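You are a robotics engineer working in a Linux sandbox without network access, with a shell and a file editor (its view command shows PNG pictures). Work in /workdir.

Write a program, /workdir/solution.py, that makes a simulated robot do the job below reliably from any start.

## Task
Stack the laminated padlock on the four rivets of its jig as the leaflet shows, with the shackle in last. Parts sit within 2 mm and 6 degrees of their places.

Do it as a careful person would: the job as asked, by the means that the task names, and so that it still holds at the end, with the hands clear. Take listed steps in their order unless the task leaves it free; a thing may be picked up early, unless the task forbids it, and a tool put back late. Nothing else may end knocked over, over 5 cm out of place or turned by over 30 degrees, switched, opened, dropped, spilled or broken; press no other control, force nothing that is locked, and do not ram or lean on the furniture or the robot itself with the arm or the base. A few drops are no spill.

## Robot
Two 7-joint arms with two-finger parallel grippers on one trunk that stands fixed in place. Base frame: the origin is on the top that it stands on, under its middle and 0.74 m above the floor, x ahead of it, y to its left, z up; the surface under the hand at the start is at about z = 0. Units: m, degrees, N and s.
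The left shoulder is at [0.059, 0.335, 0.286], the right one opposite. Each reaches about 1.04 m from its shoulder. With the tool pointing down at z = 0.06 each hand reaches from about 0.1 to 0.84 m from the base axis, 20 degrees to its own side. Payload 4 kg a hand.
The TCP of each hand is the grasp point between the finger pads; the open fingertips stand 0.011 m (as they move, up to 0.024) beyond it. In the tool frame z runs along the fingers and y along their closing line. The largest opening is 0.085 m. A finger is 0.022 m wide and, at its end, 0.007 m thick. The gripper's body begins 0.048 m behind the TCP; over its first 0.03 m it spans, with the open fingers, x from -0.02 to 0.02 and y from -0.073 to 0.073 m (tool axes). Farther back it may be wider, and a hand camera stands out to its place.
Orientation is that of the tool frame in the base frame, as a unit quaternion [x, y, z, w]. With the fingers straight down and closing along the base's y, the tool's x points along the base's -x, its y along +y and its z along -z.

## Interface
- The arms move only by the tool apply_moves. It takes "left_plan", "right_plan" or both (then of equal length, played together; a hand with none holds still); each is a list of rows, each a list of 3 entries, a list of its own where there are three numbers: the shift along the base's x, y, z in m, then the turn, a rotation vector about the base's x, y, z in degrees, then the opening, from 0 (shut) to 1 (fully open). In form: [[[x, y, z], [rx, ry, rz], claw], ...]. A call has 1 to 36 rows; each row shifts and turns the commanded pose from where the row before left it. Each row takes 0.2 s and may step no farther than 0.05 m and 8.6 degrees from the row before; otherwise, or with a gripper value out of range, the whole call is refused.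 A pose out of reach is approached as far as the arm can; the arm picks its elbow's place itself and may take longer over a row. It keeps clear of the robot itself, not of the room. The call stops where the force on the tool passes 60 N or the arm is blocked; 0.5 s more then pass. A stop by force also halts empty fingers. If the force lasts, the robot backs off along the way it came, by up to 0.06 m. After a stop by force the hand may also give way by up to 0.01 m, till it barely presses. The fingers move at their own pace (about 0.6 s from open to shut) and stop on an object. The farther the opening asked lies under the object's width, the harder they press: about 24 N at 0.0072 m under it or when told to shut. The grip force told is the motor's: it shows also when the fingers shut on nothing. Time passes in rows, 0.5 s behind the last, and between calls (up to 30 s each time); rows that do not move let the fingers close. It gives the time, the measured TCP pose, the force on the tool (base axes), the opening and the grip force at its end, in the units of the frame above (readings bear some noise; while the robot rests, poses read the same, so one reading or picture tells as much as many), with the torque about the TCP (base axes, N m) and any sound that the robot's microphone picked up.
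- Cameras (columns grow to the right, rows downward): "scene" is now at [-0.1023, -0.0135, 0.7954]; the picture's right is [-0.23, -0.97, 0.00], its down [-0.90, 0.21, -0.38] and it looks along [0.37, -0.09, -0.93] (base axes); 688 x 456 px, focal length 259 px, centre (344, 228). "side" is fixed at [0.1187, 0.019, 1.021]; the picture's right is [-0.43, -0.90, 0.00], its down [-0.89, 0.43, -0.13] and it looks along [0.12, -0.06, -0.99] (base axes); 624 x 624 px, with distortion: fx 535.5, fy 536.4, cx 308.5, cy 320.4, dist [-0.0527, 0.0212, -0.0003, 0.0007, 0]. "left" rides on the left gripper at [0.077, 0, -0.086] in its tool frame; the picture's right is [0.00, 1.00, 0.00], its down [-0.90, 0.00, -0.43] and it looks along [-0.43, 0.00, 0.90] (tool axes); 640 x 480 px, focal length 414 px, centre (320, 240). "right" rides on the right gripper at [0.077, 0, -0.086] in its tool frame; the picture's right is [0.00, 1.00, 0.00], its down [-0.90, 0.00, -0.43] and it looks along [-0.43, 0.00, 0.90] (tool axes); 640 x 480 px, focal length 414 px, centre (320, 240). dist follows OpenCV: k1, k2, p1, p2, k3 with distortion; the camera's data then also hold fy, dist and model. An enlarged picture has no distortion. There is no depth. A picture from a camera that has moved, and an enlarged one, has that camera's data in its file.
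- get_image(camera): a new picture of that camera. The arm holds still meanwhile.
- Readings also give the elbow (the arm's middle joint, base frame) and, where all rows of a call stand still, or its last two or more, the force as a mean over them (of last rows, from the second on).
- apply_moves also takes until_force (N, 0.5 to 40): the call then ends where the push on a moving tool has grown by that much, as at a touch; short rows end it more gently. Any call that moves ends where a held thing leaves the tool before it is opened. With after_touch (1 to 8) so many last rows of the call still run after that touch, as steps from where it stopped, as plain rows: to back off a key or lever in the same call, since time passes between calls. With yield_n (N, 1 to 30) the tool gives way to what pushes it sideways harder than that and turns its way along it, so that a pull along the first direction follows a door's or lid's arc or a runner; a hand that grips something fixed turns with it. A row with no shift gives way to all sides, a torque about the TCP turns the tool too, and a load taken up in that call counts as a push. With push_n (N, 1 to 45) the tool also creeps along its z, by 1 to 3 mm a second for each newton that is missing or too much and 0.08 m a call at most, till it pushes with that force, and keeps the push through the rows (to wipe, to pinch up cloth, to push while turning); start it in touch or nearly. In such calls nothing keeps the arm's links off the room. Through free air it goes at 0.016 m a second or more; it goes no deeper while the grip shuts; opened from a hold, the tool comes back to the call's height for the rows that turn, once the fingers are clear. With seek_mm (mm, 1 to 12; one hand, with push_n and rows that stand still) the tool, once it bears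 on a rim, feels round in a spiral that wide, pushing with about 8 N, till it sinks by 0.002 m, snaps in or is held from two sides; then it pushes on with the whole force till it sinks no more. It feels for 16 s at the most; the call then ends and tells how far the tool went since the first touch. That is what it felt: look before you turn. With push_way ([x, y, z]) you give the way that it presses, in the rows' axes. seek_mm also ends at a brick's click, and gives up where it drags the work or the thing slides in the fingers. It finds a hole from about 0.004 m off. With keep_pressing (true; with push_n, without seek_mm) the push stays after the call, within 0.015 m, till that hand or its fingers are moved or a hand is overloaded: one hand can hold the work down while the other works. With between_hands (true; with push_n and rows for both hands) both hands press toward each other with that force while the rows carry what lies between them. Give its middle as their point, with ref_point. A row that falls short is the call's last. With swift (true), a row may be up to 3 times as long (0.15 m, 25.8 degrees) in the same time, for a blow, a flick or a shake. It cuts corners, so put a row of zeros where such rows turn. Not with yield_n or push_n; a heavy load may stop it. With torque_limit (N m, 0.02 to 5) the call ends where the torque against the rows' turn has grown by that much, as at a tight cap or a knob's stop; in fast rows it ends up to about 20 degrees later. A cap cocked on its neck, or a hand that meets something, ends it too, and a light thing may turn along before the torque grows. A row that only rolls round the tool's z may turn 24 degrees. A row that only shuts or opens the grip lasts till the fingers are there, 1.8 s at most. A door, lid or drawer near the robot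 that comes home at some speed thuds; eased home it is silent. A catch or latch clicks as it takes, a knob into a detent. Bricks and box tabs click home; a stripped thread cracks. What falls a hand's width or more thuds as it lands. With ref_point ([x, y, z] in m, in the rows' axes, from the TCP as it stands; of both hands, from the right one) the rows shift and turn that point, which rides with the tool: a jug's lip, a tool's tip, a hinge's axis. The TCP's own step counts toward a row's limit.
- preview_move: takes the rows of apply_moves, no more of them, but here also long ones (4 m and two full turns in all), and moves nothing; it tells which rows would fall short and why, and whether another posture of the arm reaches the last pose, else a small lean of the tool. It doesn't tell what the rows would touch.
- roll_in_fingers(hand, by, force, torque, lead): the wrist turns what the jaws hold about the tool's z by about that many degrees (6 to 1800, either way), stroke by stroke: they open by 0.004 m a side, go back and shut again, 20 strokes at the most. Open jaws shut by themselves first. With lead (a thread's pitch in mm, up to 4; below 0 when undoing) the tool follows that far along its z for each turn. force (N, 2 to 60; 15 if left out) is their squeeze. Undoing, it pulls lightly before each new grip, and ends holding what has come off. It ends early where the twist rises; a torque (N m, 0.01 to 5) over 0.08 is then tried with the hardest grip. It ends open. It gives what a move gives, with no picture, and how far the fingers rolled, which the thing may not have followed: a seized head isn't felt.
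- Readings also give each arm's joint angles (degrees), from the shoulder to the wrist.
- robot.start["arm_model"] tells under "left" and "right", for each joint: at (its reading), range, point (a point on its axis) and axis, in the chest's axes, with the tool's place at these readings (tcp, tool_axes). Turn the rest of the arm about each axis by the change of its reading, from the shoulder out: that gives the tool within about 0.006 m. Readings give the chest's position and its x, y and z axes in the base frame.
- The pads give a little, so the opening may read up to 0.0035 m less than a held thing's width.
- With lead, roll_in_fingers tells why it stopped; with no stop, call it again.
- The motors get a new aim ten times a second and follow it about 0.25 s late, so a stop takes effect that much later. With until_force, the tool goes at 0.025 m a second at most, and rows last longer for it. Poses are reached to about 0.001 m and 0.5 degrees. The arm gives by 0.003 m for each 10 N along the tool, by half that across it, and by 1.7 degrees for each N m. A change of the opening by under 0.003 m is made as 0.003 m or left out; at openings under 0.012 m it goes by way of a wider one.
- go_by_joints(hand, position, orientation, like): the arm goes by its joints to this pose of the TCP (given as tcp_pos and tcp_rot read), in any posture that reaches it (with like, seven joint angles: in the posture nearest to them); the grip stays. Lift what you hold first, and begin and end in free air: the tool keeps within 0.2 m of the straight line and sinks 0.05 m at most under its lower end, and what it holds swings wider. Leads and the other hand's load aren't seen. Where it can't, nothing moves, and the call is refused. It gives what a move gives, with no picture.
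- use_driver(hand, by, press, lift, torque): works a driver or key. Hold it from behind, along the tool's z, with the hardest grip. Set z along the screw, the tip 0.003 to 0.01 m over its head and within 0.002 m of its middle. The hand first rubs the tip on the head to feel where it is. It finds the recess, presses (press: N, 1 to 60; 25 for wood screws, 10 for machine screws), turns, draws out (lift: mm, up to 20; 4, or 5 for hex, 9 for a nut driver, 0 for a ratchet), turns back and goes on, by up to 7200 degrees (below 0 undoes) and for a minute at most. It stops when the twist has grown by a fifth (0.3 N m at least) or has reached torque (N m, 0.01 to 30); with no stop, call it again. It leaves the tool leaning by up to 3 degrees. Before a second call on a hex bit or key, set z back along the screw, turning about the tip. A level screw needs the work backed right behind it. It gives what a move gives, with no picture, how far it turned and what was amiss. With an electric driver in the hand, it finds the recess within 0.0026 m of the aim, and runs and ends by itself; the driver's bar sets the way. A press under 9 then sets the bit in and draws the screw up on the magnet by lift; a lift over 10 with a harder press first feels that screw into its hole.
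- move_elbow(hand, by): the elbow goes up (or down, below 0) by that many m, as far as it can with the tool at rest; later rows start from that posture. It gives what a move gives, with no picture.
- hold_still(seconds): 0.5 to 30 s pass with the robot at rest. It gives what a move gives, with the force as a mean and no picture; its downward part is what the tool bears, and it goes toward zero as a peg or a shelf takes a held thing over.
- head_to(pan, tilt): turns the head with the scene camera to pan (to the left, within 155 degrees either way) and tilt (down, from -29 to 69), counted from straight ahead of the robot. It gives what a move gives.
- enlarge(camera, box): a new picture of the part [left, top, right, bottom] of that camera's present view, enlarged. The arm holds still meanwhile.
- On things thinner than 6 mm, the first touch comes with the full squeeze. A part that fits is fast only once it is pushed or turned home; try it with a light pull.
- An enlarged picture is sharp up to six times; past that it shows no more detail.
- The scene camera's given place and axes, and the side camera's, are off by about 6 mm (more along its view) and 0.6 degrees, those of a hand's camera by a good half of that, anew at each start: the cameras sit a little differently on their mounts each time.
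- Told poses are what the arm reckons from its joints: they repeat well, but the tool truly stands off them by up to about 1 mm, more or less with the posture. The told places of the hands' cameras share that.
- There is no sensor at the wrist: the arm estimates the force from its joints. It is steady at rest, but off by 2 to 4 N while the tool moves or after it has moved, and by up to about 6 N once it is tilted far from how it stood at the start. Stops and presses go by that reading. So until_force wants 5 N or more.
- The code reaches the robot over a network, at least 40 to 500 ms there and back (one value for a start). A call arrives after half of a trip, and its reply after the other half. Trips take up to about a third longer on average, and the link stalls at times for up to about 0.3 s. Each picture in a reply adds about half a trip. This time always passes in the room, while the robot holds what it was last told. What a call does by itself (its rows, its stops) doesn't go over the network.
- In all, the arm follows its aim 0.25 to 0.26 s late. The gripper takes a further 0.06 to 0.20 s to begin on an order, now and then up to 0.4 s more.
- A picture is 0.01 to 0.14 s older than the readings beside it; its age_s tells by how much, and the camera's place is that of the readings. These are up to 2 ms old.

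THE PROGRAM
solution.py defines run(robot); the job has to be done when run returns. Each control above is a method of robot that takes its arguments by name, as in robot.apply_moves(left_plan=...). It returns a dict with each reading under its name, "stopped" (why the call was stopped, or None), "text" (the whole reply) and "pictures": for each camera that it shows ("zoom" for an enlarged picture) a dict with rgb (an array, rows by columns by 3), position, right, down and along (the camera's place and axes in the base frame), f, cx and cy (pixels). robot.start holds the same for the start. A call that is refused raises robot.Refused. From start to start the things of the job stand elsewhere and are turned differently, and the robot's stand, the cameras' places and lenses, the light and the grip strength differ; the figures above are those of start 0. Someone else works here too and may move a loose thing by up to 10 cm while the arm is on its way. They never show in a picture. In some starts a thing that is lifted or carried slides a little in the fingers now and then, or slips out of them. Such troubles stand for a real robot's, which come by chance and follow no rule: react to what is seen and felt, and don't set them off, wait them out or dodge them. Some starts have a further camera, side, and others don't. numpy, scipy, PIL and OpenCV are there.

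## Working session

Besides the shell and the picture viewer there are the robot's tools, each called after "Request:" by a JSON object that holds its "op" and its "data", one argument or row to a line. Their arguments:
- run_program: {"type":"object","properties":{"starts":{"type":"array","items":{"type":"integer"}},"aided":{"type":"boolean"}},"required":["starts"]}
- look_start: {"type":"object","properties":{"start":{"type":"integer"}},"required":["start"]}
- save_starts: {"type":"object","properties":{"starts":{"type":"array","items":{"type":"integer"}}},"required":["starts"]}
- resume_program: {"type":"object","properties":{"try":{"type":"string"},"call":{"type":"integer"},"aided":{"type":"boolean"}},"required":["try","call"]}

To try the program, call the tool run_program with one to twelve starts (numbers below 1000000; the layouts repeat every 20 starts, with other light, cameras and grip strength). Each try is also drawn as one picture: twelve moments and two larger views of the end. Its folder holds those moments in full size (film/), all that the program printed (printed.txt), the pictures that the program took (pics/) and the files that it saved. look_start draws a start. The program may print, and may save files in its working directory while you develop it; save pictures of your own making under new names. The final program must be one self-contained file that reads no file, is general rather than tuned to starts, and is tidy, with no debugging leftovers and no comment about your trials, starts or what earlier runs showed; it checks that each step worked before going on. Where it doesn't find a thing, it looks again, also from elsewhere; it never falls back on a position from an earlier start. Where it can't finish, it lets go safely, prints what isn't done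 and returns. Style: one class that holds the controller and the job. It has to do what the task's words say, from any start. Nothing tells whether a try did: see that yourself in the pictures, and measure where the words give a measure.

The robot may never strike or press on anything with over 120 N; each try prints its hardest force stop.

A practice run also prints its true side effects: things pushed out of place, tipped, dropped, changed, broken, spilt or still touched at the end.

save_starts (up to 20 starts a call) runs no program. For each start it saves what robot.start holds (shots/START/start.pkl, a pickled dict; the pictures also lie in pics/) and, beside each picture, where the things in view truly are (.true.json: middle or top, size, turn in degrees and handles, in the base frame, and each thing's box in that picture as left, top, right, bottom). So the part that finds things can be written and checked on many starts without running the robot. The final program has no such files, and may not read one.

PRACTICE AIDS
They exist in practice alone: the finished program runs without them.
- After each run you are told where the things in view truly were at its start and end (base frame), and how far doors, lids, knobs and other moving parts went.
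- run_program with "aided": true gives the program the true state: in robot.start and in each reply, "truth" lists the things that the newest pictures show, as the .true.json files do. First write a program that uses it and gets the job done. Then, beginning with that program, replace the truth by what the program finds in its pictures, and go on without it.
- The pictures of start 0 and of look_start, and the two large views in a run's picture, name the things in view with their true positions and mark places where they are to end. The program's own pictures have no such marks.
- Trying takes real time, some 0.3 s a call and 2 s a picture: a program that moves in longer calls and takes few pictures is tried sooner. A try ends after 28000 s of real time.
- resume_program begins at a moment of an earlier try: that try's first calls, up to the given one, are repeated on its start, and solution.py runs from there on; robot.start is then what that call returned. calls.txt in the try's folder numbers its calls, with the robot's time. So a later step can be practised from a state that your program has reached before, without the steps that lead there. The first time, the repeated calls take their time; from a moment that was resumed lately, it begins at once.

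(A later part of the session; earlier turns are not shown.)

```bash
cd /workdir && sed -n 900,1400p src/main.py
```

```text
            return False
        self.aim[hand] = self.tool[hand]
        return True

    def change_to(self, hand):
        """Park the hand at work, unless it is this one."""
        if self.working not in (None, hand):
            side = SIDES[self.working]
            place = self.from_polar(self.working, (320, 52 * side, TRAVEL_HEIGHT, 110 * side, 0, 0))
            if not self.travel(self.working, place):
                self.travel(self.working, place)
        self.working = hand

    # ----------------------------------------------------------- finding things

    def wanted(self):
        return Counter(kind for kind, _ in STEPS[self.done:]) + Counter(jig=self.jig is None)

    def missing(self):
        return self.wanted() - Counter(part.kind for part in self.loose)

    def forget(self, near):
        self.loose = [part for part in self.loose if norm((self.middle(part) - near)[:2]) > 75]

    def search(self, kind, spare, near=None):
        """Look ever farther and closer till the jig and all but so many of a kind are known."""
        hands = sorted(SIDES, key=lambda hand: hand != self.working)
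        far = [(hand, x, y * SIDES[hand], height) for hand in hands for x, y, height in LOOKOUTS]
        close = [(hands[0], near[0] + x, near[1] + y, height) for x, y, height in
                 ((0, 0, 330), (60, 70, 380), (-40, -70, 380)) if near is not None]
        by_jig = close and self.jig is not None and norm(near[:2] - self.jig[:2, 3]) < 110
        looks = [*(partial(self.scan_from, *place) for place in close),
                 *(partial(self.search_jig, hands[0], kind, yaw, near) for yaw in (0, 60) if by_jig),
                 *(partial(self.scan_from, *place, kind) for place in close),
                 *(partial(self.scan_from, *place) for place in far),
                 *(partial(self.search_jig, hands[0], kind, yaw, near) for yaw in (30, 90)),
                 lambda: self.loose.clear(),
                 *(partial(self.scan_from, *place, kind) for place in close + far)]
        for look in looks:
            if self.jig is None or self.missing()[kind] > spare:
                look()
        return self.jig is not None and self.missing()[kind] <= spare

    def search_jig(self, hand, kind, yaw, near):
        """Look whether a part that was let go near some point is on its seat, or elsewhere on the jig."""
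        if self.jig is None or not self.go_to_view(hand, *self.jig[:2, 3], 260, (yaw, 25)):
            return
        picture = self.look(hand, carry(self.jig, skin(SHAPES['jig'])), 6)
        found = self.locate(picture, SHAPES['jig'], [self.jig], 8, (4, 4, .5, .05, .05, 3),
                            [self.own_fingers(hand), self.stack_screen()])
        if found.score > .3:
            self.place_jig(found.pose)
        if near is None or norm(near[:2] - self.jig[:2, 3]) > 40 or not self.confirm(hand):
            self.rummage(hand, kind, [carry(self.jig, (0, 0, z)) for z in (25, 45, 65)], 45)

    def rummage(self, hand, kind, points, reach):
        """Look for a part that lies any way at all, within reach of one of some points."""
        picture = self.look(hand, np.array(points), reach + 35)
        things = [(SHAPES[part.kind], part.pose) for part in self.loose]
        if self.jig is not None:
            things.append((SHAPES['jig'] + stack(self.done)[0], self.jig))
        picture = self.mute(picture, things)
        screens = [self.own_fingers(hand)]
        centred = shift(*-self.middle(Part(kind, UPRIGHT)))
        guesses = [shift(*point) @ way @ centred for point in points for way in ANY_WAY]
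        _, score, pose = self.locate(picture, SHAPES[kind], guesses, reach, (10,) * 6, screens)
        part = Part(kind, pose)
        found = score > .5 and self.may_lie(part) and (kind not in PLATES or self.likeness(picture, part) > .4)
        if found:
            self.loose.append(part)
        return found

    def may_lie(self, part):
        """Whether a part could lie like this: neither in the table nor in the jig or its stack."""
        if self.jig is not None and part.kind != 'jig':
            middle = self.middle(Part(part.kind, UPRIGHT))
            inner = carry(inv(self.jig) @ part.pose, middle + (skin(SHAPES[part.kind]) - middle) * (.8, .8, .2))
            if np.mean(distance(SHAPES['jig'][:2] + stack(self.done)[0], inner) < -.3) > .3:
                return False
        return self.lowest(part) > -5

    def view(self, hand, x, y, height=450., liked=(0, 0)):
        """The easiest tool pose, near a liked yaw and slant, whose camera looks at a point of the table."""
        options = []
        for yaw, slant in product(range(-15, 136, 15), (0, 12, 25)):
            camera = turn('ZY', (yaw * SIDES[hand], 25.5 - slant)) @ DOWN @ MOUNT
            camera[:3, 3] = (x, y, 0) - height * camera[:3, 2]
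            pose = camera @ inv(MOUNT)
            cost = self.strain(hand, pose) + abs(yaw - liked[0]) / 30 + abs(slant - liked[1]) / 3
            options.append((cost, pose))
        options.sort(key=lambda option: option[0])
        return next((pose for cost, pose in options
                     if cost < np.inf and self.headroom(pose, FULL_OPENING) > 0), None)

    def go_to_view(self, hand, *place):
        pose = self.view(hand, *place)
        if pose is None:
            return False
        self.change_to(hand)
        self.set_jaws(hand, FULL_OPENING)
        return self.travel(hand, pose) or self.straighten(hand, pose)

    def scan_from(self, hand, x, y, height, sought=None):
        if self.go_to_view(hand, x, y, height):
            self.scan(hand, sought)

    def scan(self, hand, sought=None):
        """Note whatever missing things the hand's camera shows; a sought kind may lie any way."""
        picture = self.look(hand)
        if len(self.mount_errors[hand]) < 2:
            self.calibrate(hand, picture)
            picture = picture._replace(pose=self.tool[hand] @ self.mount(hand))
        own = self.cover(picture, [carry(self.tool[hand], skin((piece,), 15.))
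                                   for piece in fingers(self.opening[hand])], 12)
        colours = self.colours(picture.rgb, ~own)
        self.find_leaflet(picture, colours['white'] & ~own)
        self.bare |= self.from_above(picture, colours['green'] & ~own, 0) > .5
        for look in LOOKS:
            failures = 0
            for guesses in self.candidates(picture, look, colours[look.colour], own):
                failures += not self.identify(hand, look, guesses)
                if failures == 4:
                    break
        for look in [look for look in LOOKS if sought in look.kinds][-1:]:
            faint = look._replace(footprint=.2)
            for guesses in islice(self.candidates(picture, faint, colours[look.colour], own), 2):
                middle = self.middle(Part(sought, guesses[0]))
                sight = unit(picture.pose[:3, 3] - middle)
                if sought in self.missing():
                    self.rummage(hand, sought, [middle, middle + 15 * sight], 20)

    def known(self):
        return self.loose + [Part('jig', self.jig)] * (self.jig is not None)

    def candidates(self, picture, look, mask, own):
        """While a thing of this look is missing, yield guesses for each place where it may lie."""
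        if not set(look.kinds) & set(self.missing()):
            return
        clouds = [carry(part.pose, skin(SHAPES[part.kind])) for part in self.known()]
        clouds += [skin((column._replace(top=200),), 15.) for column in COLUMNS]
        if self.leaflet is not None:
            clouds.append(carry(self.leaflet, skin(LEAFLET, 15.)))
        for spot, yaw in self.spots(picture, mask & ~own & ~self.cover(picture, clouds, 3), look):
            guesses = [self.resting(Part(look.kinds[0], turn('z', yaw) @ rest), spot, LEVELS[1])
                       for rest in look.rests]
            cloud = carry(guesses[0], skin(SHAPES[look.kinds[0]]))
            pixels = self.project(picture, cloud)
            whole = pixels.min() > 0 and (pixels < own.shape[::-1]).all()
            if whole and (self.cover(picture, [cloud], 0) & own).sum() < 200:
                yield guesses
            if not set(look.kinds) & set(self.missing()):
                return

    @staticmethod
    def colours(rgb, valid):
        """Masks of the colours that matter, judged against the green table."""
        logs = np.log(cv2.GaussianBlur(rgb.astype(np.float32), (0, 0), .8) + 4)
        redness = (logs[..., 0] - logs[..., 1])[valid]
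        logs -= np.median(logs[valid][redness <= np.percentile(redness, 25)], axis=0)
        red, yellow, light = logs[..., 0] - logs[..., 1], logs[..., 1] - logs[..., 2], logs.mean(2)
        grey = (yellow - .73 * red < -.11) & (red < .3) & (yellow > -.4)
        golden = (yellow - red > .1) & (red > .07)
        return {'blue': yellow < -.4, 'red': red > .65, 'yellow': golden, 'grey': grey,
                'jig': grey | golden | (yellow < -.4), 'green': (red < .09) & (abs(yellow) < .09),
                'metal': grey | golden | ((light > .45) & (red < .25)),
                'white': (red > .05) & (red < .25) & (yellow < .1) & (light > 0)}

    def cover(self, picture, clouds, grow):
        """The mask of a picture that clouds of points cover, grown by some pixels."""
        mask = np.zeros(picture.rgb.shape[:2], np.uint8)
        for cloud in clouds:
            hull = cv2.convexHull(np.clip(self.project(picture, cloud), -5e3, 5e3).astype(np.int32))
            cv2.fillConvexPoly(mask, hull, 1)
        return cv2.dilate(mask, np.ones((2 * grow + 1,) * 2, np.uint8)) > 0

    def from_above(self, picture, mask, height):
        """A mask of a picture, cast on the grid of the workplace at some height."""
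        pixels = self.project(picture, np.insert(GRID, 2, height, axis=2)).astype(np.float32)
        return cv2.remap(mask.astype(np.float32), pixels, None, cv2.INTER_LINEAR)

    def find_leaflet(self, picture, white):
        """Place the leaflet by the lower edge of the large white sheet."""
        seen = self.from_above(picture, white, 0)
        sheet = cv2.morphologyEx((seen > .5).astype(np.uint8), cv2.MORPH_CLOSE, np.ones((3, 3)))
        _, labels, sizes, middles = cv2.connectedComponentsWithStats(sheet)
        large = [i for i in range(1, len(sizes)) if GRID[labels == i][:, 0].max() > 600
                 and sizes[i, cv2.CC_STAT_AREA] > 600 and abs(GRID[0, int(middles[i, 0]), 1]) < 450]
        if not large:
            return
        self.paper = np.vstack([self.paper, GRID[np.isin(labels, large)]])
        fronts = []
        for yaw in np.arange(-15, 15.1, .5):
            x, y = (self.paper @ turn('z', yaw)[:2, :2]).T
            front = np.percentile(x, .1)
            fronts.append((np.count_nonzero(x < front + 6), yaw, front, y[x < front + 10]))
        _, yaw, front, y = max(fronts, key=lambda option: option[0])
        self.leaflet = turn('z', yaw) @ shift(front, (y.min() + y.max()) / 2) @ turn('y', -LEAFLET_SLOPE)

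    def spots(self, picture, mask, look):
        """Yield the places and yaws at which a mask is most like the footprint of a thing."""
        seen = self.from_above(picture, mask, look.height)
        part = Part(look.kinds[0], look.rests[0])
        middle = self.middle(part)
        axis = np.arange(-54, 55) * GRID_STEP
        grid = np.stack(np.meshgrid(axis, axis, indexing='ij'), -1)
        cloud = carry(part.pose, skin(SHAPES[part.kind]))
        column = np.linspace(cloud[:, 2].min(), cloud[:, 2].max(), 25)
        away = np.min([distance(SHAPES[part.kind], carry(inv(part.pose), np.dstack(
            [grid + middle[:2], np.full(grid.shape[:2], z)]))) for z in column], axis=0)
        margin = min(3 + np.ptp(column) / 3, 10)
        inside, round_it = away < .3, (away > margin) & (away < margin + 5)
        footprint = (inside / inside.sum() - round_it / round_it.sum()).astype(np.float32)
        yaws = np.arange(0, 180 if part.pose[2, 2] > .9 else 360, 10)
        scores = np.array([cv2.filter2D(seen, -1, cv2.warpAffine(
            footprint, cv2.getRotationMatrix2D((54, 54), float(yaw), 1), footprint.shape)) for yaw in yaws])
        best, apart = scores.max(0), np.ptp(cloud[:, :2], axis=0).min() * .5 + 15
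        while best.max() > look.footprint:
            row, col = np.unravel_index(best.argmax(), best.shape)
            yield GRID[row, col], yaws[scores[:, row, col].argmax()]
            best[norm(GRID - GRID[row, col], axis=2) < apart] = 0

    def identify(self, hand, look, guesses):
        """Take a close look where a thing may lie, and note it; tells whether one is there."""
        cloud = np.vstack([carry(guess, skin(SHAPES[look.kinds[0]])) for guess in guesses])
        part, score = self.recognise(self.look(hand, cloud, 14), look.kinds, guesses, [])
        known = any(norm(self.middle(part) - self.middle(other)) < 12 for other in self.known())
        if score < look.edges or known or not self.may_lie(part):
            return False
        if part.kind == 'shackle' and part.pose[2, 2] > .9:
            self.block = part.pose
        if part.kind == 'jig':
            self.jig = part.pose
        else:
            self.loose.append(part)
        return True

    def inspect(self, hand, part):
        """Measure a part anew from close by; gives None if it is not there."""
        picture = self.look(hand, carry(part.pose, skin(SHAPES[part.kind])), 20)
        pivot = shift(*self.middle(part))
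        guesses = [shift(z=z) @ pivot @ turn('z', yaw) @ inv(pivot) @ part.pose
                   for z, yaw in product((0, -8, 8), (0, -5, 5))]
        kinds = PLATES if part.kind in PLATES else (part.kind,)
        part, score = self.recognise(picture, kinds, guesses, [self.own_fingers(hand)])
        return part if score > .45 and self.may_lie(part) else None

    def recognise(self, picture, kinds, guesses, screens):
        """The part, of one of these kinds and near a guess, that fits a picture best, and its score."""
        kind, shape, reach = kinds[0], plate() if kinds == PLATES else SHAPES[kinds[0]], 12
        if kind == 'shackle' and guesses[0][2, 2] > .9:
            shape, reach = shape + SHACKLE_BLOCK, 24
        if kind == 'jig' and self.done:
            shape += stack(self.done)[0]
        # Most likely it rests squarely on one of the levels.
        squared = [self.squared(Part(kind, guess)) for guess in guesses]
        rough = Part(kind, self.locate(picture, shape, squared, reach, (8, 8, 8, .05, .05, 8), screens).pose)
        ray = self.middle(rough) - picture.pose[:3, 3]
        rested = [shift(*ray * (level - self.lowest(rough)) / ray[2]) @ rough.pose
                  for level in (LEVELS[:1] if kind == 'jig' else LEVELS)]
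        _, score, pose = self.best([self.fit(picture, shape, guess, (5, 5, .15, .05, .05, 5), screens)
                                    for guess in rested])
        if score < .75 and kind != 'jig':
            pivot = shift(*self.middle(Part(kind, pose)))
            leans = [nudge(pivot, np.r_[0, 0, 0, x, y, 0]) @ inv(pivot) @ pose
                     for x, y in product(range(-30, 31, 10), repeat=2)]
            leaning = self.locate(picture, shape, leans + guesses[:9], 5, (8, 8, 8, 6, 6, 6), screens)
            if leaning.score > score + .12:
                _, score, pose = leaning
        if kind == 'core' and abs(pose[2, 2]) < .7:  # lying, it fits nearly as well end for end
            ends = pose, pose @ shift(z=27) @ turn('x', 180)
            _, score, pose = self.best([self.fit(picture, shape, end @ shift(z=z), (5, 5, .5, 1, 1, 5), screens)
                                        for end, z in product(ends, (-1.5, 0, 1.5))])
        if kinds == PLATES:
            likeness, kind = max((self.likeness(picture, Part(kind, pose)), kind) for kind in PLATES)
            score *= np.clip(likeness / .6, .5, 1)
        return Part(kind, pose), score

    def squared(self, part):
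        """A part's pose, turned about its middle so that its most upright axis is plumb."""
        up = part.pose[:3, np.abs(part.pose[2, :3]).argmax()]
        rotation = Rotation.align_vectors([(0, 0, np.sign(up[2]))], [up])[0]
        pivot = shift(*self.middle(part))
        return nudge(pivot, np.r_[0, 0, 0, rotation.as_rotvec(degrees=True)]) @ inv(pivot) @ part.pose

    def likeness(self, picture, part):
        """How well the holes of a plate match where its face shows another colour."""
        (kind, pose), (x, y) = part, np.meshgrid(np.arange(-22., 23), np.arange(-12., 13))
        face = np.dstack([x, y, np.full_like(x, np.clip(carry(inv(pose), picture.pose[:3, 3])[2], 0, 4))])
        pixels = self.project(picture, carry(pose, face)).astype(np.float32)
        logs = np.log(cv2.remap(picture.rgb, pixels, None, cv2.INTER_LINEAR) + 8.)
        unlike = np.sqrt(norm(logs - (logs[0] + logs[-1]) / 2, axis=2))
        hole = distance(SHAPES[kind], np.dstack([x, y, np.full_like(x, 2)])) > 0
        return (unlike[hole].mean() - unlike[~hole].mean()) * hole.std() / (unlike.std() + 1e-6)

    # --------------------------------------------------------- measuring things

    def mount(self, hand):
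        return nudge(MOUNT, np.mean(self.mount_errors[hand] or [np.zeros(6)], axis=0))

    def calibrate(self, hand, picture):
        """Measure where the camera truly sits from how it sees the finger pads."""
        _, score, pose = self.locate(picture._replace(pose=MOUNT), pad_edges(self.opening[hand]),
                                     [shift(z=z) for z in range(-12, 13, 3)], 12, (10, 10, 10, 1, 1, 1))
        if score > .7:
            self.mount_errors[hand].append(gap(inv(pose) @ MOUNT, MOUNT))

    def measure(self, plan, held):
        """Measure the jig and the held part in one picture; gives the part's pose in the tool."""
        hand, kind = plan.hand, plan.part.kind
        cloud = np.vstack([carry(self.tool[hand] @ held, skin(SHAPES[kind])),
                           carry(self.jig, skin(SHAPES['jig']))])
        picture = self.look(hand, cloud, 6)
        near = picture._replace(pose=self.mount(hand))
        screens = [(fingers(self.opening[hand]), np.eye(4))]
        # Mostly it is where it was gripped, or has slid along the fingers; seldom has it swung.
        best = self.best([self.fit(near, SHAPES[kind], shift(x, 0, z) @ held, (.8, 1, 3, 1, 1.5, 1), screens)
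                          for x, z in ((0, 0), (-1.2, 0), (1.2, 0), (0, -2), (0, 2), (0, 4), (0, 6))])
        if best.score < .75:
            pivot = shift(*carry(held, plan.grip.point))
            guesses = [shift(z=z) @ pivot @ turn('y', pitch) @ inv(pivot) @ held
                       for z, pitch in product((0, -4, 4), (0, -8, 8, -16, 16, -25, 25, -35, 35))]
            swung = self.locate(near, SHAPES[kind], guesses, 7, (4, 2, 4, 1.5, 5, 1.5), screens)
            best = swung if swung.score > best.score + .15 else best
        held = best.pose if best.score > .45 else None
        if held is not None and not self.track_jig(picture, hand, Part(kind, self.tool[hand] @ held)):
            self.jig = held = None
        return held

    def track_jig(self, picture, hand, part):
        """Follow small shifts of the jig, seen past a part; tells whether it may still be there."""
        found = self.locate(picture, stack(self.done)[0] + PINS, [self.jig], 5, (3, 3, .2, .05, .05, 1),
                            [self.own_fingers(hand), (SHAPES[part.kind], part.pose)])
        if found.score > .3:
            self.place_jig(found.pose)
        return not -np.inf < found.evidence < -30  # much of it should show, but does not

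    def place_jig(self, pose):
        """Note where the jig is, minding that it stands flat on the table."""
        yaw = np.degrees(np.arctan2(pose[1, 0], pose[0, 0]))
        self.jig = shift(*pose[:2, 3], np.clip(pose[2, 3], -1.6, 1.6)) @ turn('z', yaw)

    def own_fingers(self, hand):
        return fingers(self.opening[hand]), self.tool[hand]

    def jig_screens(self, hand):
        return [self.own_fingers(hand), (PINS, self.jig), self.stack_screen()]

    def stack_screen(self):
        """What is stacked so far, a little shrunk, as a shape and its pose."""
        return (Prism(0, 0, 32, 17, 4, 0, self.stack_top() - 1.3),), self.jig

    def look(self, hand, points=None, margin=0.):
        """A picture from a hand's camera, enlarged on some points if they are given."""
        if points is None:
            reply = self.robot.get_image(camera=hand)
        else:
            start = self.robot.start['pictures'][hand]
            whole = Picture(None, self.tool[hand] @ self.mount(hand), start['f'],
                            np.array([start['cx'], start['cy']]), None)
            pixels, size = self.project(whole, points), np.array(start['rgb'].shape[1::-1])
            spread = np.ptp(pixels, axis=0) + 2 * margin * self.scale(whole, points.mean(0))
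            half = size / 2 * np.clip((spread / size).max(), 1 / 6, 1)
            middle = np.clip((pixels.min(0) + pixels.max(0)) / 2, half, size - half)
            box = np.r_[np.ceil(middle - half), np.floor(middle + half)]
            reply = self.robot.enlarge(camera=hand, box=box.astype(int).tolist())
        shot = reply['pictures'][hand if points is None else 'zoom']
        told = shift(*np.multiply(shot['position'], 1000))
        told[:3, :3] = Rotation.from_matrix(np.c_[shot['right'], shot['down'], shot['along']]).as_matrix()
        self.tool[hand] = told @ inv(MOUNT)
        self.offsets[hand].append(self.tool[hand][:3, 3] - self.reading[hand])
        self.aim[hand] = nudge(self.aim[hand], gap(self.tool[hand], self.aim[hand]) / 2)
        return Picture(shot['rgb'], self.tool[hand] @ self.mount(hand), shot['f'],
                       np.array([shot['cx'], shot['cy']]) - .5, {})

    # ------------------------------------------------ fitting shapes to pictures

    @staticmethod
    def project(picture, points):
        local = carry(inv(picture.pose), points)
        return picture.focal * local[..., :2] / np.maximum(local[..., 2:], 1) + picture.centre

    @staticmethod
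    def scale(picture, point):
        """Pixels to the mm at a point."""
        return picture.focal / norm(point - picture.pose[:3, 3])

    @staticmethod
    def visible_edges(picture, shape, pose, screens):
        """The edges of a shape that neither it nor the screens (shape, pose) hide."""
        eye = picture.pose[:3, 3]
        points, tangents = edges(shape, carry(inv(pose), eye))
        seen = ~hidden(points, carry(inv(pose), eye), shape, -.45, 75)
        for screen, place in screens:
            seen &= ~hidden(carry(inv(place) @ pose, points), carry(inv(place), eye), screen, .6, 170)
        return points[seen], tangents[seen]

    def edge_pixels(self, picture, pose, points, tangents):
        """Where edge points fall in a picture, the directions across them, and their lengths."""
        pixels = self.project(picture, carry(pose, points))
        along = self.project(picture, carry(pose, points + .1 * tangents)) - pixels
        lengths = np.minimum(norm(along, axis=1) / (.1 * self.scale(picture, pose[:3, 3])), 1)
        return pixels, unit(along)[:, ::-1] * (-1, 1), lengths * EDGE_STEP

    def mute(self, picture, things):
        """The picture without the edges that known things (shape, pose) account for."""
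        muted = np.zeros(picture.rgb.shape[:2], np.uint8)
        for shape, pose in things:
            radius = round(.9 * self.scale(picture, pose[:3, 3]))
            pixels = self.project(picture, carry(pose, self.visible_edges(picture, shape, pose, ())[0]))
            for pixel in np.clip(pixels, -5e3, 5e3).round().astype(int):
                cv2.circle(muted, tuple(pixel.tolist()), radius, 1, -1)
        return picture._replace(slopes={}, muted=muted > 0)

    @staticmethod
    def contrast(picture, blur, pixels, across):
        """How strong an edge of the given direction is at each pixel, against the grain."""
        blur = max(round(2 * blur) / 2, 1)
        if blur not in picture.slopes:
            dy, dx = np.gradient(cv2.GaussianBlur(picture.rgb.astype(np.float32), (0, 0), blur), axis=(0, 1))
            tensor = np.dstack([(dx * dx).sum(2), (dx * dy).sum(2), (dy * dy).sum(2)])
            picture.slopes[blur] = tensor / (np.median(tensor[..., 0] + tensor[..., 2]) + .02)
            picture.slopes[blur][picture.muted] = 0
        xx, xy, yy = cv2.split(cv2.remap(picture.slopes[blur], pixels.astype(np.float32), None, cv2.INTER_LINEAR))
        x, y = across[:, :1], across[:, 1:]
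        power = np.maximum(xx * x * x + 2 * xy * x * y + yy * y * y, 0)
        return np.maximum(np.sqrt(power) - .7 * np.sqrt(np.maximum(xx + yy - power, 0)), 0)

    def locate(self, picture, shape, guesses, reach, doubt, screens=()):
        """Slide each guess over the picture and fit the likeliest; gives the best fit."""
        step = max(.8, reach / 30)
        axis = np.arange(-int(reach / step), int(reach / step) + 1) * step
        slides = np.stack(np.meshgrid(axis, axis), -1).reshape(-1, 2)
        ranked = []
        for guess in guesses:
            points, tangents = self.visible_edges(picture, shape, guess, screens)
            if len(points) > 20:
                every = len(points) // 100 + 1
                pixels, across, lengths = self.edge_pixels(picture, guess, points[::every], tangents[::every])
                scale = self.scale(picture, guess[:3, 3])
                strength = self.contrast(picture, .6 * step * scale, pixels[:, None] + scale * slides, across)
                merit = every * lengths @ (strength / (strength + 4) - .2)
                ranked.append((merit.max(), shift(*picture.pose[:3, :2] @ slides[merit.argmax()]) @ guess))
        ranked.sort(key=lambda option: -option[0])
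        return self.best([self.fit(picture, shape, guess, doubt, screens)
                          for _, guess in ranked[:2 + len(ranked) // 8]] or [Fit(-np.inf, 0, guesses[0])])

    @staticmethod
    def best(fits):
        return max(fits, key=lambda fit: fit.evidence)

    def fit(self, picture, shape, guess, doubt, screens):
        """Draw a guess, uncertain by doubt on each axis, onto the edges in a picture.

        The score is the share of the modelled edges that were found, and the evidence
        is how many mm more of them were found than chance would give.
        """
        pose, firmness = guess, np.array(doubt, float) ** -2
        for index, reach in enumerate((2, 1.4, 1, .7, .7, .5, .5)):
            if index in (0, 3):
                points, tangents = self.visible_edges(picture, shape, pose, screens)
                if len(points) < 20:
                    return Fit(-np.inf, 0, guess)
            scale = self.scale(picture, pose[:3, 3])
            pixels, across, lengths = self.edge_pixels(picture, pose, points, tangents)
            offsets, weights = self.nearest_edges(picture, pixels, across, reach, scale)
            weights *= lengths / EDGE_STEP
            effect = np.transpose([
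                ((self.project(picture, carry(nudge(pose, .01 * axis), points)) - pixels) * across).sum(1)
                for axis in np.eye(6)]) / (.01 * scale)
            step = np.zeros(6)
            for _ in range(4):
                trust = weights / (1 + ((offsets - effect @ step) / (.3 * reach)) ** 2) ** 2 / .4 ** 2
                step = np.linalg.solve(effect.T @ (effect * trust[:, None]) + np.diag(firmness),
                                       effect.T @ (trust * offsets) + firmness * gap(guess, pose))
            pose = nudge(pose, step)
        found = EDGE_STEP * weights @ np.exp(-((offsets - effect @ step) / .35) ** 2)
        return Fit(found - .35 * lengths.sum(), found / lengths.sum(), pose)

    def nearest_edges(self, picture, pixels, across, reach, scale):
        """How many mm across each pixel the likeliest edge lies, and how clear it is."""
        line = np.linspace(-1, 1, 25) * (reach * scale + 1.5)
        strength = self.contrast(picture, scale * min(.2, reach / 3),
                                 pixels[:, None] + across[:, None] * line[:, None], across)
        before, at, after = strength[:, :-2], strength[:, 1:-1], strength[:, 2:]
        merit = (at >= before) * (at > after) * np.sqrt(at) * np.exp(-1.5 * (line[1:-1] / line[-1]) ** 2)
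        best = np.arange(len(merit)), merit.argmax(1)
        before, at, after = before[best], at[best], after[best]
        between = np.clip(.5 * (before - after) / np.minimum(before - 2 * at + after, -1e-6), -.5, .5)
        offsets = (line[1:-1][best[1]] + (line[1] - line[0]) * between) / scale
        return offsets, np.clip((at - 1) / 3, 0, 1) * (merit[best] > 0)


def run(robot):
    PadlockJob(robot).run()
```

```bash
cd /workdir && cat src/dev.py && echo ------- && cat src/inject.py && echo ------- && cat plan_test.py && echo ------ && cat resume.py && cat ed.py && cat mk.sh && cat tr.sh && ls runs | tail -20
```

```text
# ---- development tracing (not part of the final program)
import pickle as _pk, time as _time
np.set_printoptions(precision=1, suppress=True, linewidth=200)
_log = open('trace.txt', 'w'); _n = [0]
def _p(*a): print(*a, file=_log, flush=True)
def _ps(T):
    if T is None: return 'None'
    return str(np.r_[T[:3, 3], Rotation.from_matrix(T[:3, :3]).as_euler('ZYX', degrees=True)])
def _wrap(name, after):
    f = getattr(PadlockJob, name)
    def g(self, *a, **k):
        r = f(self, *a, **k); after(self, r, *a, **k); return r
    setattr(PadlockJob, name, g)
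_read = PadlockJob.read
def _rd(self, reply):
    self._r = reply; _read(self, reply)
PadlockJob.read = _rd
def _look(self, pic, hand, points=None, margin=0):
    _n[0] += 1; self._pic = _n[0]
    st = {k: v for k, v in self.__dict__.items() if k not in ('robot', '_r', 'paper', 'carried', 'bare')}
    if points is None: st['bare'] = np.packbits(self.bare)
    st['loose'] = [tuple(p) for p in self.loose]; st['setbacks'] = Counter()
    cv2.imwrite(f'p{_n[0]:03d}.png', pic.rgb[:, :, ::-1])
    _pk.dump(dict(pose=pic.pose, focal=pic.focal, centre=pic.centre, hand=hand, state=st, calls=[]), open(f'p{_n[0]:03d}.pkl', 'wb'))
_wrap('look', _look)
def _loc(self, r, picture, shape, guesses, reach, doubt, screens=()):
    kind = next((k for k, v in SHAPES.items() if v is shape), 'pads' if isinstance(shape[0], Line) else 'plain')
    f = f'p{self._pic:03d}.pkl'; d = _pk.load(open(f, 'rb'))
    d['calls'].append(dict(kind=kind, cam=picture.pose, guesses=guesses[:60], reach=reach, doubt=doubt, screens=[([tuple(p[:8]) + (tuple(map(tuple, p.holes)),) if isinstance(p, Prism) else tuple(p) for p in s], T) for s, T in screens], result=(r.pose, r.score)))
    _pk.dump(d, open(f, 'wb'))
    _p(f'      locate p{self._pic} {kind} {r.score:.2f}/{r.evidence:.0f} {_ps(r.pose)} d0 {gap(r.pose, guesses[0])}')
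_wrap('locate', _loc)
_wrap('recognise', lambda s, r, *a: _p(f'    recognise p{s._pic} {r[0].kind} {r[1]:.2f} {_ps(r[0].pose)}'))
_wrap('scan', lambda s, r, h, *a: _p(f'  scan {h} {a} {s.tool[h][:3, 3]} missing {dict(s.missing())} leaflet {_ps(s.leaflet)} mount {np.array(s.mount_errors[h]).round(2).tolist()}'))
_wrap('in_reach', lambda s, r, p: _p(f'  plan {p.part.kind} {p.part.pose[:3, 3]} {p.hand} {p.grip.point} {np.round(p.grip.line, 1) * p.grip.side} w{p.grip.width} t{p.grip.tilt} cost {p.cost:.1f} final {p.final} yaw {s.polar(p.hand, s.grasp(p.part, p.grip))[3]:.0f}>{s.polar(p.hand, p.goal @ inv(p.part.pose) @ s.grasp(p.part, p.grip))[3]:.0f} ok {r}'))
def _mv(s, r, h, poses, steps=45, touch=None):
    q = s._r
    if not r or touch or q.get('sound'):
        _p(f'    move {h} t={q["clock"]} {"ok" if r else "SHORT"} {gap(s.tool[h], poses[-1])} F {q[h + "_ft_force"]} w {s.opening[h]:.1f} {(q["stopped"] or "")[:110]} {q.get("sound") or ""} {"" if r or touch else q[h + "_joint angles"]}')
_wrap('move', _mv)
for _name in ('pick', 'measure'): _wrap(_name, lambda s, r, *a, _name=_name: _p(f'  {_name} {_ps(r)} w {s.opening[s.working]:.1f} jig {_ps(s.jig)}'))
for _name in ('tamp', 'lower', 'insert', 'confirm', 'set_down', 'straighten'): _wrap(_name, lambda s, r, *a, _name=_name: _p(f'  {_name} {r}'))
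_adv = PadlockJob.advance
def _adv2(s):
    n = s.done; kind = STEPS[n][0]; _adv(s)
    _p(f'ADD {kind} {STEPS[n][1]} {s.done > n} t={s._r["clock"]} cpu={_time.process_time():.0f}')
    if s.done == n: print('retry', kind, STEPS[n][1], end='; ')
PadlockJob.advance = _adv2
_wrap('rummage', lambda s, r, *a: _p(f'  rummage p{s._pic} {r} {_ps(s.loose[-1].pose) if r else ""}'))

_rec = PadlockJob.recognise
def _rec2(self, picture, kinds, guesses, screens):
    r = _rec(self, picture, kinds, guesses, screens)
    f = f'p{self._pic:03d}.pkl'; d = _pk.load(open(f, 'rb'))
    d['rec'] = dict(kinds=kinds, guesses=guesses, screens=d['calls'][0]['screens'])
    d['calls'] = [dict(d['calls'][0], kind=r[0].kind, result=(r[0].pose, r[1]))]
    _pk.dump(d, open(f, 'wb'))
    return r
PadlockJob.recognise = _rec2

_sq = PadlockJob.squeeze
def _sq2(self, hand, opening):
    _sq(self, hand, opening); self._t0 = self._r['clock']; self._at = self.tool[hand][:3, 3].copy(); _p(f'    squeeze t={self._t0} w {self.opening[hand]:.1f} force {self._r[hand + "_grip_force"]}')
PadlockJob.squeeze = _sq2
def _mv2(s, r, h, poses, steps=45, touch=None):
    if 'left the tool' in (s._r['stopped'] or ''):
        m = f'LOST {STEPS[s.done][0]} after {s._r["clock"] - s._t0:.1f}s, moved {s.tool[h][:3, 3] - s._at}, to jig {s.tool[h][:3, 3] - (s.jig[:3, 3] if s.jig is not None else 0)}'
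        _p(m); print(m)
_wrap('move', _mv2)
_tv = PadlockJob.travel
def _tv2(s, hand, pose, step=45.):
    a = s.joints[hand][2]; t = s._r['clock']; r = _tv(s, hand, pose, step)
    _p(f'      travel {hand} {t} twist {a} > {s.joints[hand][2]} elbow {s._r[hand + "_elbow"]} {r} t={s._r["clock"]}')
    return r
PadlockJob.travel = _tv2
_init = PadlockJob.__init__
class _Spy:
    def __init__(self, r, job): self._x = r; self._job = job
    def __getattr__(self, k): return getattr(self._x, k)
    def move_elbow(self, hand, by):
        a = self._job.joints[hand]; b = self._job._r[hand + '_elbow']; r = self._x.move_elbow(hand=hand, by=by)
        _p('      ELBOW', hand, a, b, '>', r[hand + '_joint angles'], r[hand + '_elbow'], r['stopped'], r['text'][:120].replace('\n', ' | ')); return r
def _init2(self, robot): _init(self, _Spy(robot, self))
PadlockJob.__init__ = _init2
-------


# ---- fault injection (development only): let go of parts in mid-air
class _Dropper:
    def __init__(self, robot):
        self._robot = robot; self.job = None; self.at = None; self.seen = set()
        self.rng = np.random.default_rng(int(abs(robot.start['left_tcp_pos'][0]) * 1e4 + abs(robot.start['right_tcp_pos'][1]) * 1e7))
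    def __getattr__(self, k): return getattr(self._robot, k)
    def apply_moves(self, **k):
        job = self.job; hand = 'left' if 'left_plan' in k else 'right'; rows = k[hand + '_plan']
        if job.carried and job.done not in self.seen:
            self.seen.add(job.done)
            if self.rng.random() < ODDS.get(job.carried.part.kind, ODDS['plate']):
                self.at = job._t0 + self.rng.uniform(*WHEN)
        if self.at is not None and job.carried and 'until_force' not in k:
            n = max(int((self.at - job._r['clock']) / .2), 0)
            if n < len(rows):
                self.at = None
                claw = rows[0][2]; wide = min((job.opening[hand] + 9) / 85, 1)
                still = [[0, 0, 0], [0, 0, 0]]
                tail = [r[:2] + [wide] for r in (rows[n:n + 2] + [still + [0]] * 2)[:2]]
                self._robot.apply_moves(**{hand + '_plan': rows[:n][:34] + tail})
                reply = self._robot.apply_moves(**{hand + '_plan': [still + [claw]] * 3})
                reply['stopped'] = 'left the tool (injected)'
                return reply
        elif 'until_force' in k or not job.carried: self.at = None
        return self._robot.apply_moves(**k)

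def run(robot):
    d = _Dropper(robot); d.job = PadlockJob(d); d.job.run()
ODDS = {'plate': .15, 'bumper': .5, 'core': 1, 'bar': 1, 'shackle': 1}
WHEN = (.3, 3.8)
-------
import sys,glob,time
from rp import *
run='runs/018_start5'
job,pic,d=load(run,54)
for f in sorted(glob.glob(run+'/p???.pkl')):
    j,p,dd=load(run,int(f[-7:-4]))
    if p.focal>430: continue
    h=dd['hand']
    own=j.cover(p,[carry(j.tool[h],skin((q,),15.)) for q in fingers(j.opening[h])],12)
    job.bare|=j.from_above(p,j.colours(p.rgb,~own)['green']&~own,0)>.5
spots=job.free_spots(); print(spots)
im=cv2.cvtColor(job.bare.astype(np.uint8)*255,cv2.COLOR_GRAY2BGR)
for s in spots: cv2.circle(im,(int((s[1]+580)/1.5),int((s[0]-100)/1.5)),20,(0,0,255),2)
cv2.imwrite('/tmp/o.png',im[::-1,::-1])
job.first_in_reach=lambda plans: plans[0] if plans else None
base=list(job.loose)
def chain(kind,step,pose):
    job.done=step; job.loose=[p for p in base if p.kind!=kind and p.kind in [k for k,_ in STEPS[step:]]]+[Part(kind,pose)]
    out=[]
    for _ in range(4):
        t=time.process_time(); plan=job.choose(kind); t=time.process_time()-t
        if plan is None: out.append('NONE %.0fs'%t); break
        g=job.grasp(plan.part,plan.grip); th=plan.goal@inv(plan.part.pose)@g
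        out.append('%s%s c%.0f lean%.0f %s %.0fs'%(plan.hand[0],tuple(plan.grip),plan.cost,np.degrees(np.arccos(-th[2,2]-1e-9*np.sign(-th[2,2]))),'FINAL' if plan.final else ps(plan.goal).round(),t))
        if plan.final: break
        job.loose[-1]=Part(kind,plan.goal)
    print(kind,ps(pose).round(),*out,sep=' | ')
if __name__=='__main__':
  chain('core',6,shift(306.1,-248,7.9)@turn('ZYX',(63.6,0,90)))
  rng=np.random.default_rng(0)
  for kind,step,rest in (('core',6,ON_SIDE),('bar',8,ON_SIDE),('bar',8,ON_END),('shackle',13,ON_SIDE)):
    for i in range(4):
        spot=[(200,-130),(420,-30),(180,-480),(480,-450)][i]
        chain(kind,step,job.resting(Part(kind,turn('z',rng.uniform(0,360))@rest),np.array(spot),0))
------
"""python3 resume.py run pic exp.py -> builds solution.py that restores the state at that picture; prints the call"""
import sys,pickle,base64,zlib,glob,re
sys.path.insert(0,'src')
run,n=sys.argv[1],int(sys.argv[2])
d=pickle.load(open(f'{run}/p{n:03d}.pkl','rb')); st=d['state']
for k in range(n,0,-1):
    s=pickle.load(open(f'{run}/p{k:03d}.pkl','rb'))['state']
    if 'bare' in s: st['bare']=s['bare']; break
blob=base64.b64encode(zlib.compress(pickle.dumps(st))).decode()
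calls=[l for l in open(run+'/calls.txt') if re.search('get_image|enlarge',l)]
print(calls[n-1][:100])
src=open('src/main.py').read()+open('src/dev.py').read()+f'''

import base64, zlib
class _R:
    def __init__(self, robot):
        self._robot = robot; self.Refused = robot.Refused; self.start = dict(robot.start)
        self.start['pictures'] = {{h: robot.get_image(camera=h)['pictures'][h] for h in SIDES}}
    def __getattr__(self, k): return getattr(self._robot, k)
def restore(robot):
    r = _R(robot); r.start.update({{k: v for k, v in robot.hold_still(seconds=.5).items() if k != 'pictures'}})
    job = PadlockJob(r); job.__dict__.update(_pk.loads(zlib.decompress(base64.b64decode({blob!r}))))
    job.loose = [Part(*p) for p in job.loose]; job._t0 = 0; job._at = np.zeros(3)
    job.bare = np.unpackbits(job.bare)[:GRID[..., 0].size].reshape(GRID.shape[:2]) > 0
    return job
'''+open(sys.argv[3]).read()
open('solution.py','w').write(src); compile(src,'s','exec')
"""tiny editing helpers for src/main.py"""
s=open('/workdir/src/main.py').read()
def rep(a,b,n=1):
    global s
    assert s.count(a)==n,(s.count(a),a)
    s=s.replace(a,b)
def cut(a,b,new):
    global s
    assert s.count(a)==1,(s.count(a),a)
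    i=s.index(a); j=s.index(b,i)
    s=s[:i]+new+s[j:]
def save():
    open('/workdir/src/main.py','w').write(s)
cd /workdir; cat src/main.py src/dev.py > solution.py; python3 -m py_compile solution.py
# compact trace view
cut -c1-${2:-170} $1/trace.txt | grep -v "locate\|travel" | sed 's/  */ /g; s/stopped in row \([0-9]*\).*the force on the tool changed.*/touch row \1/'
027_start204
027_start205
027_start206
027_start207
028_start302
028_start303
028_start306
028_start307
029_start300
029_start301
029_start302
029_start304
029_start305
029_start308
030_start209
030_start210
030_start211
030_start212
030_start213
030_start214
```

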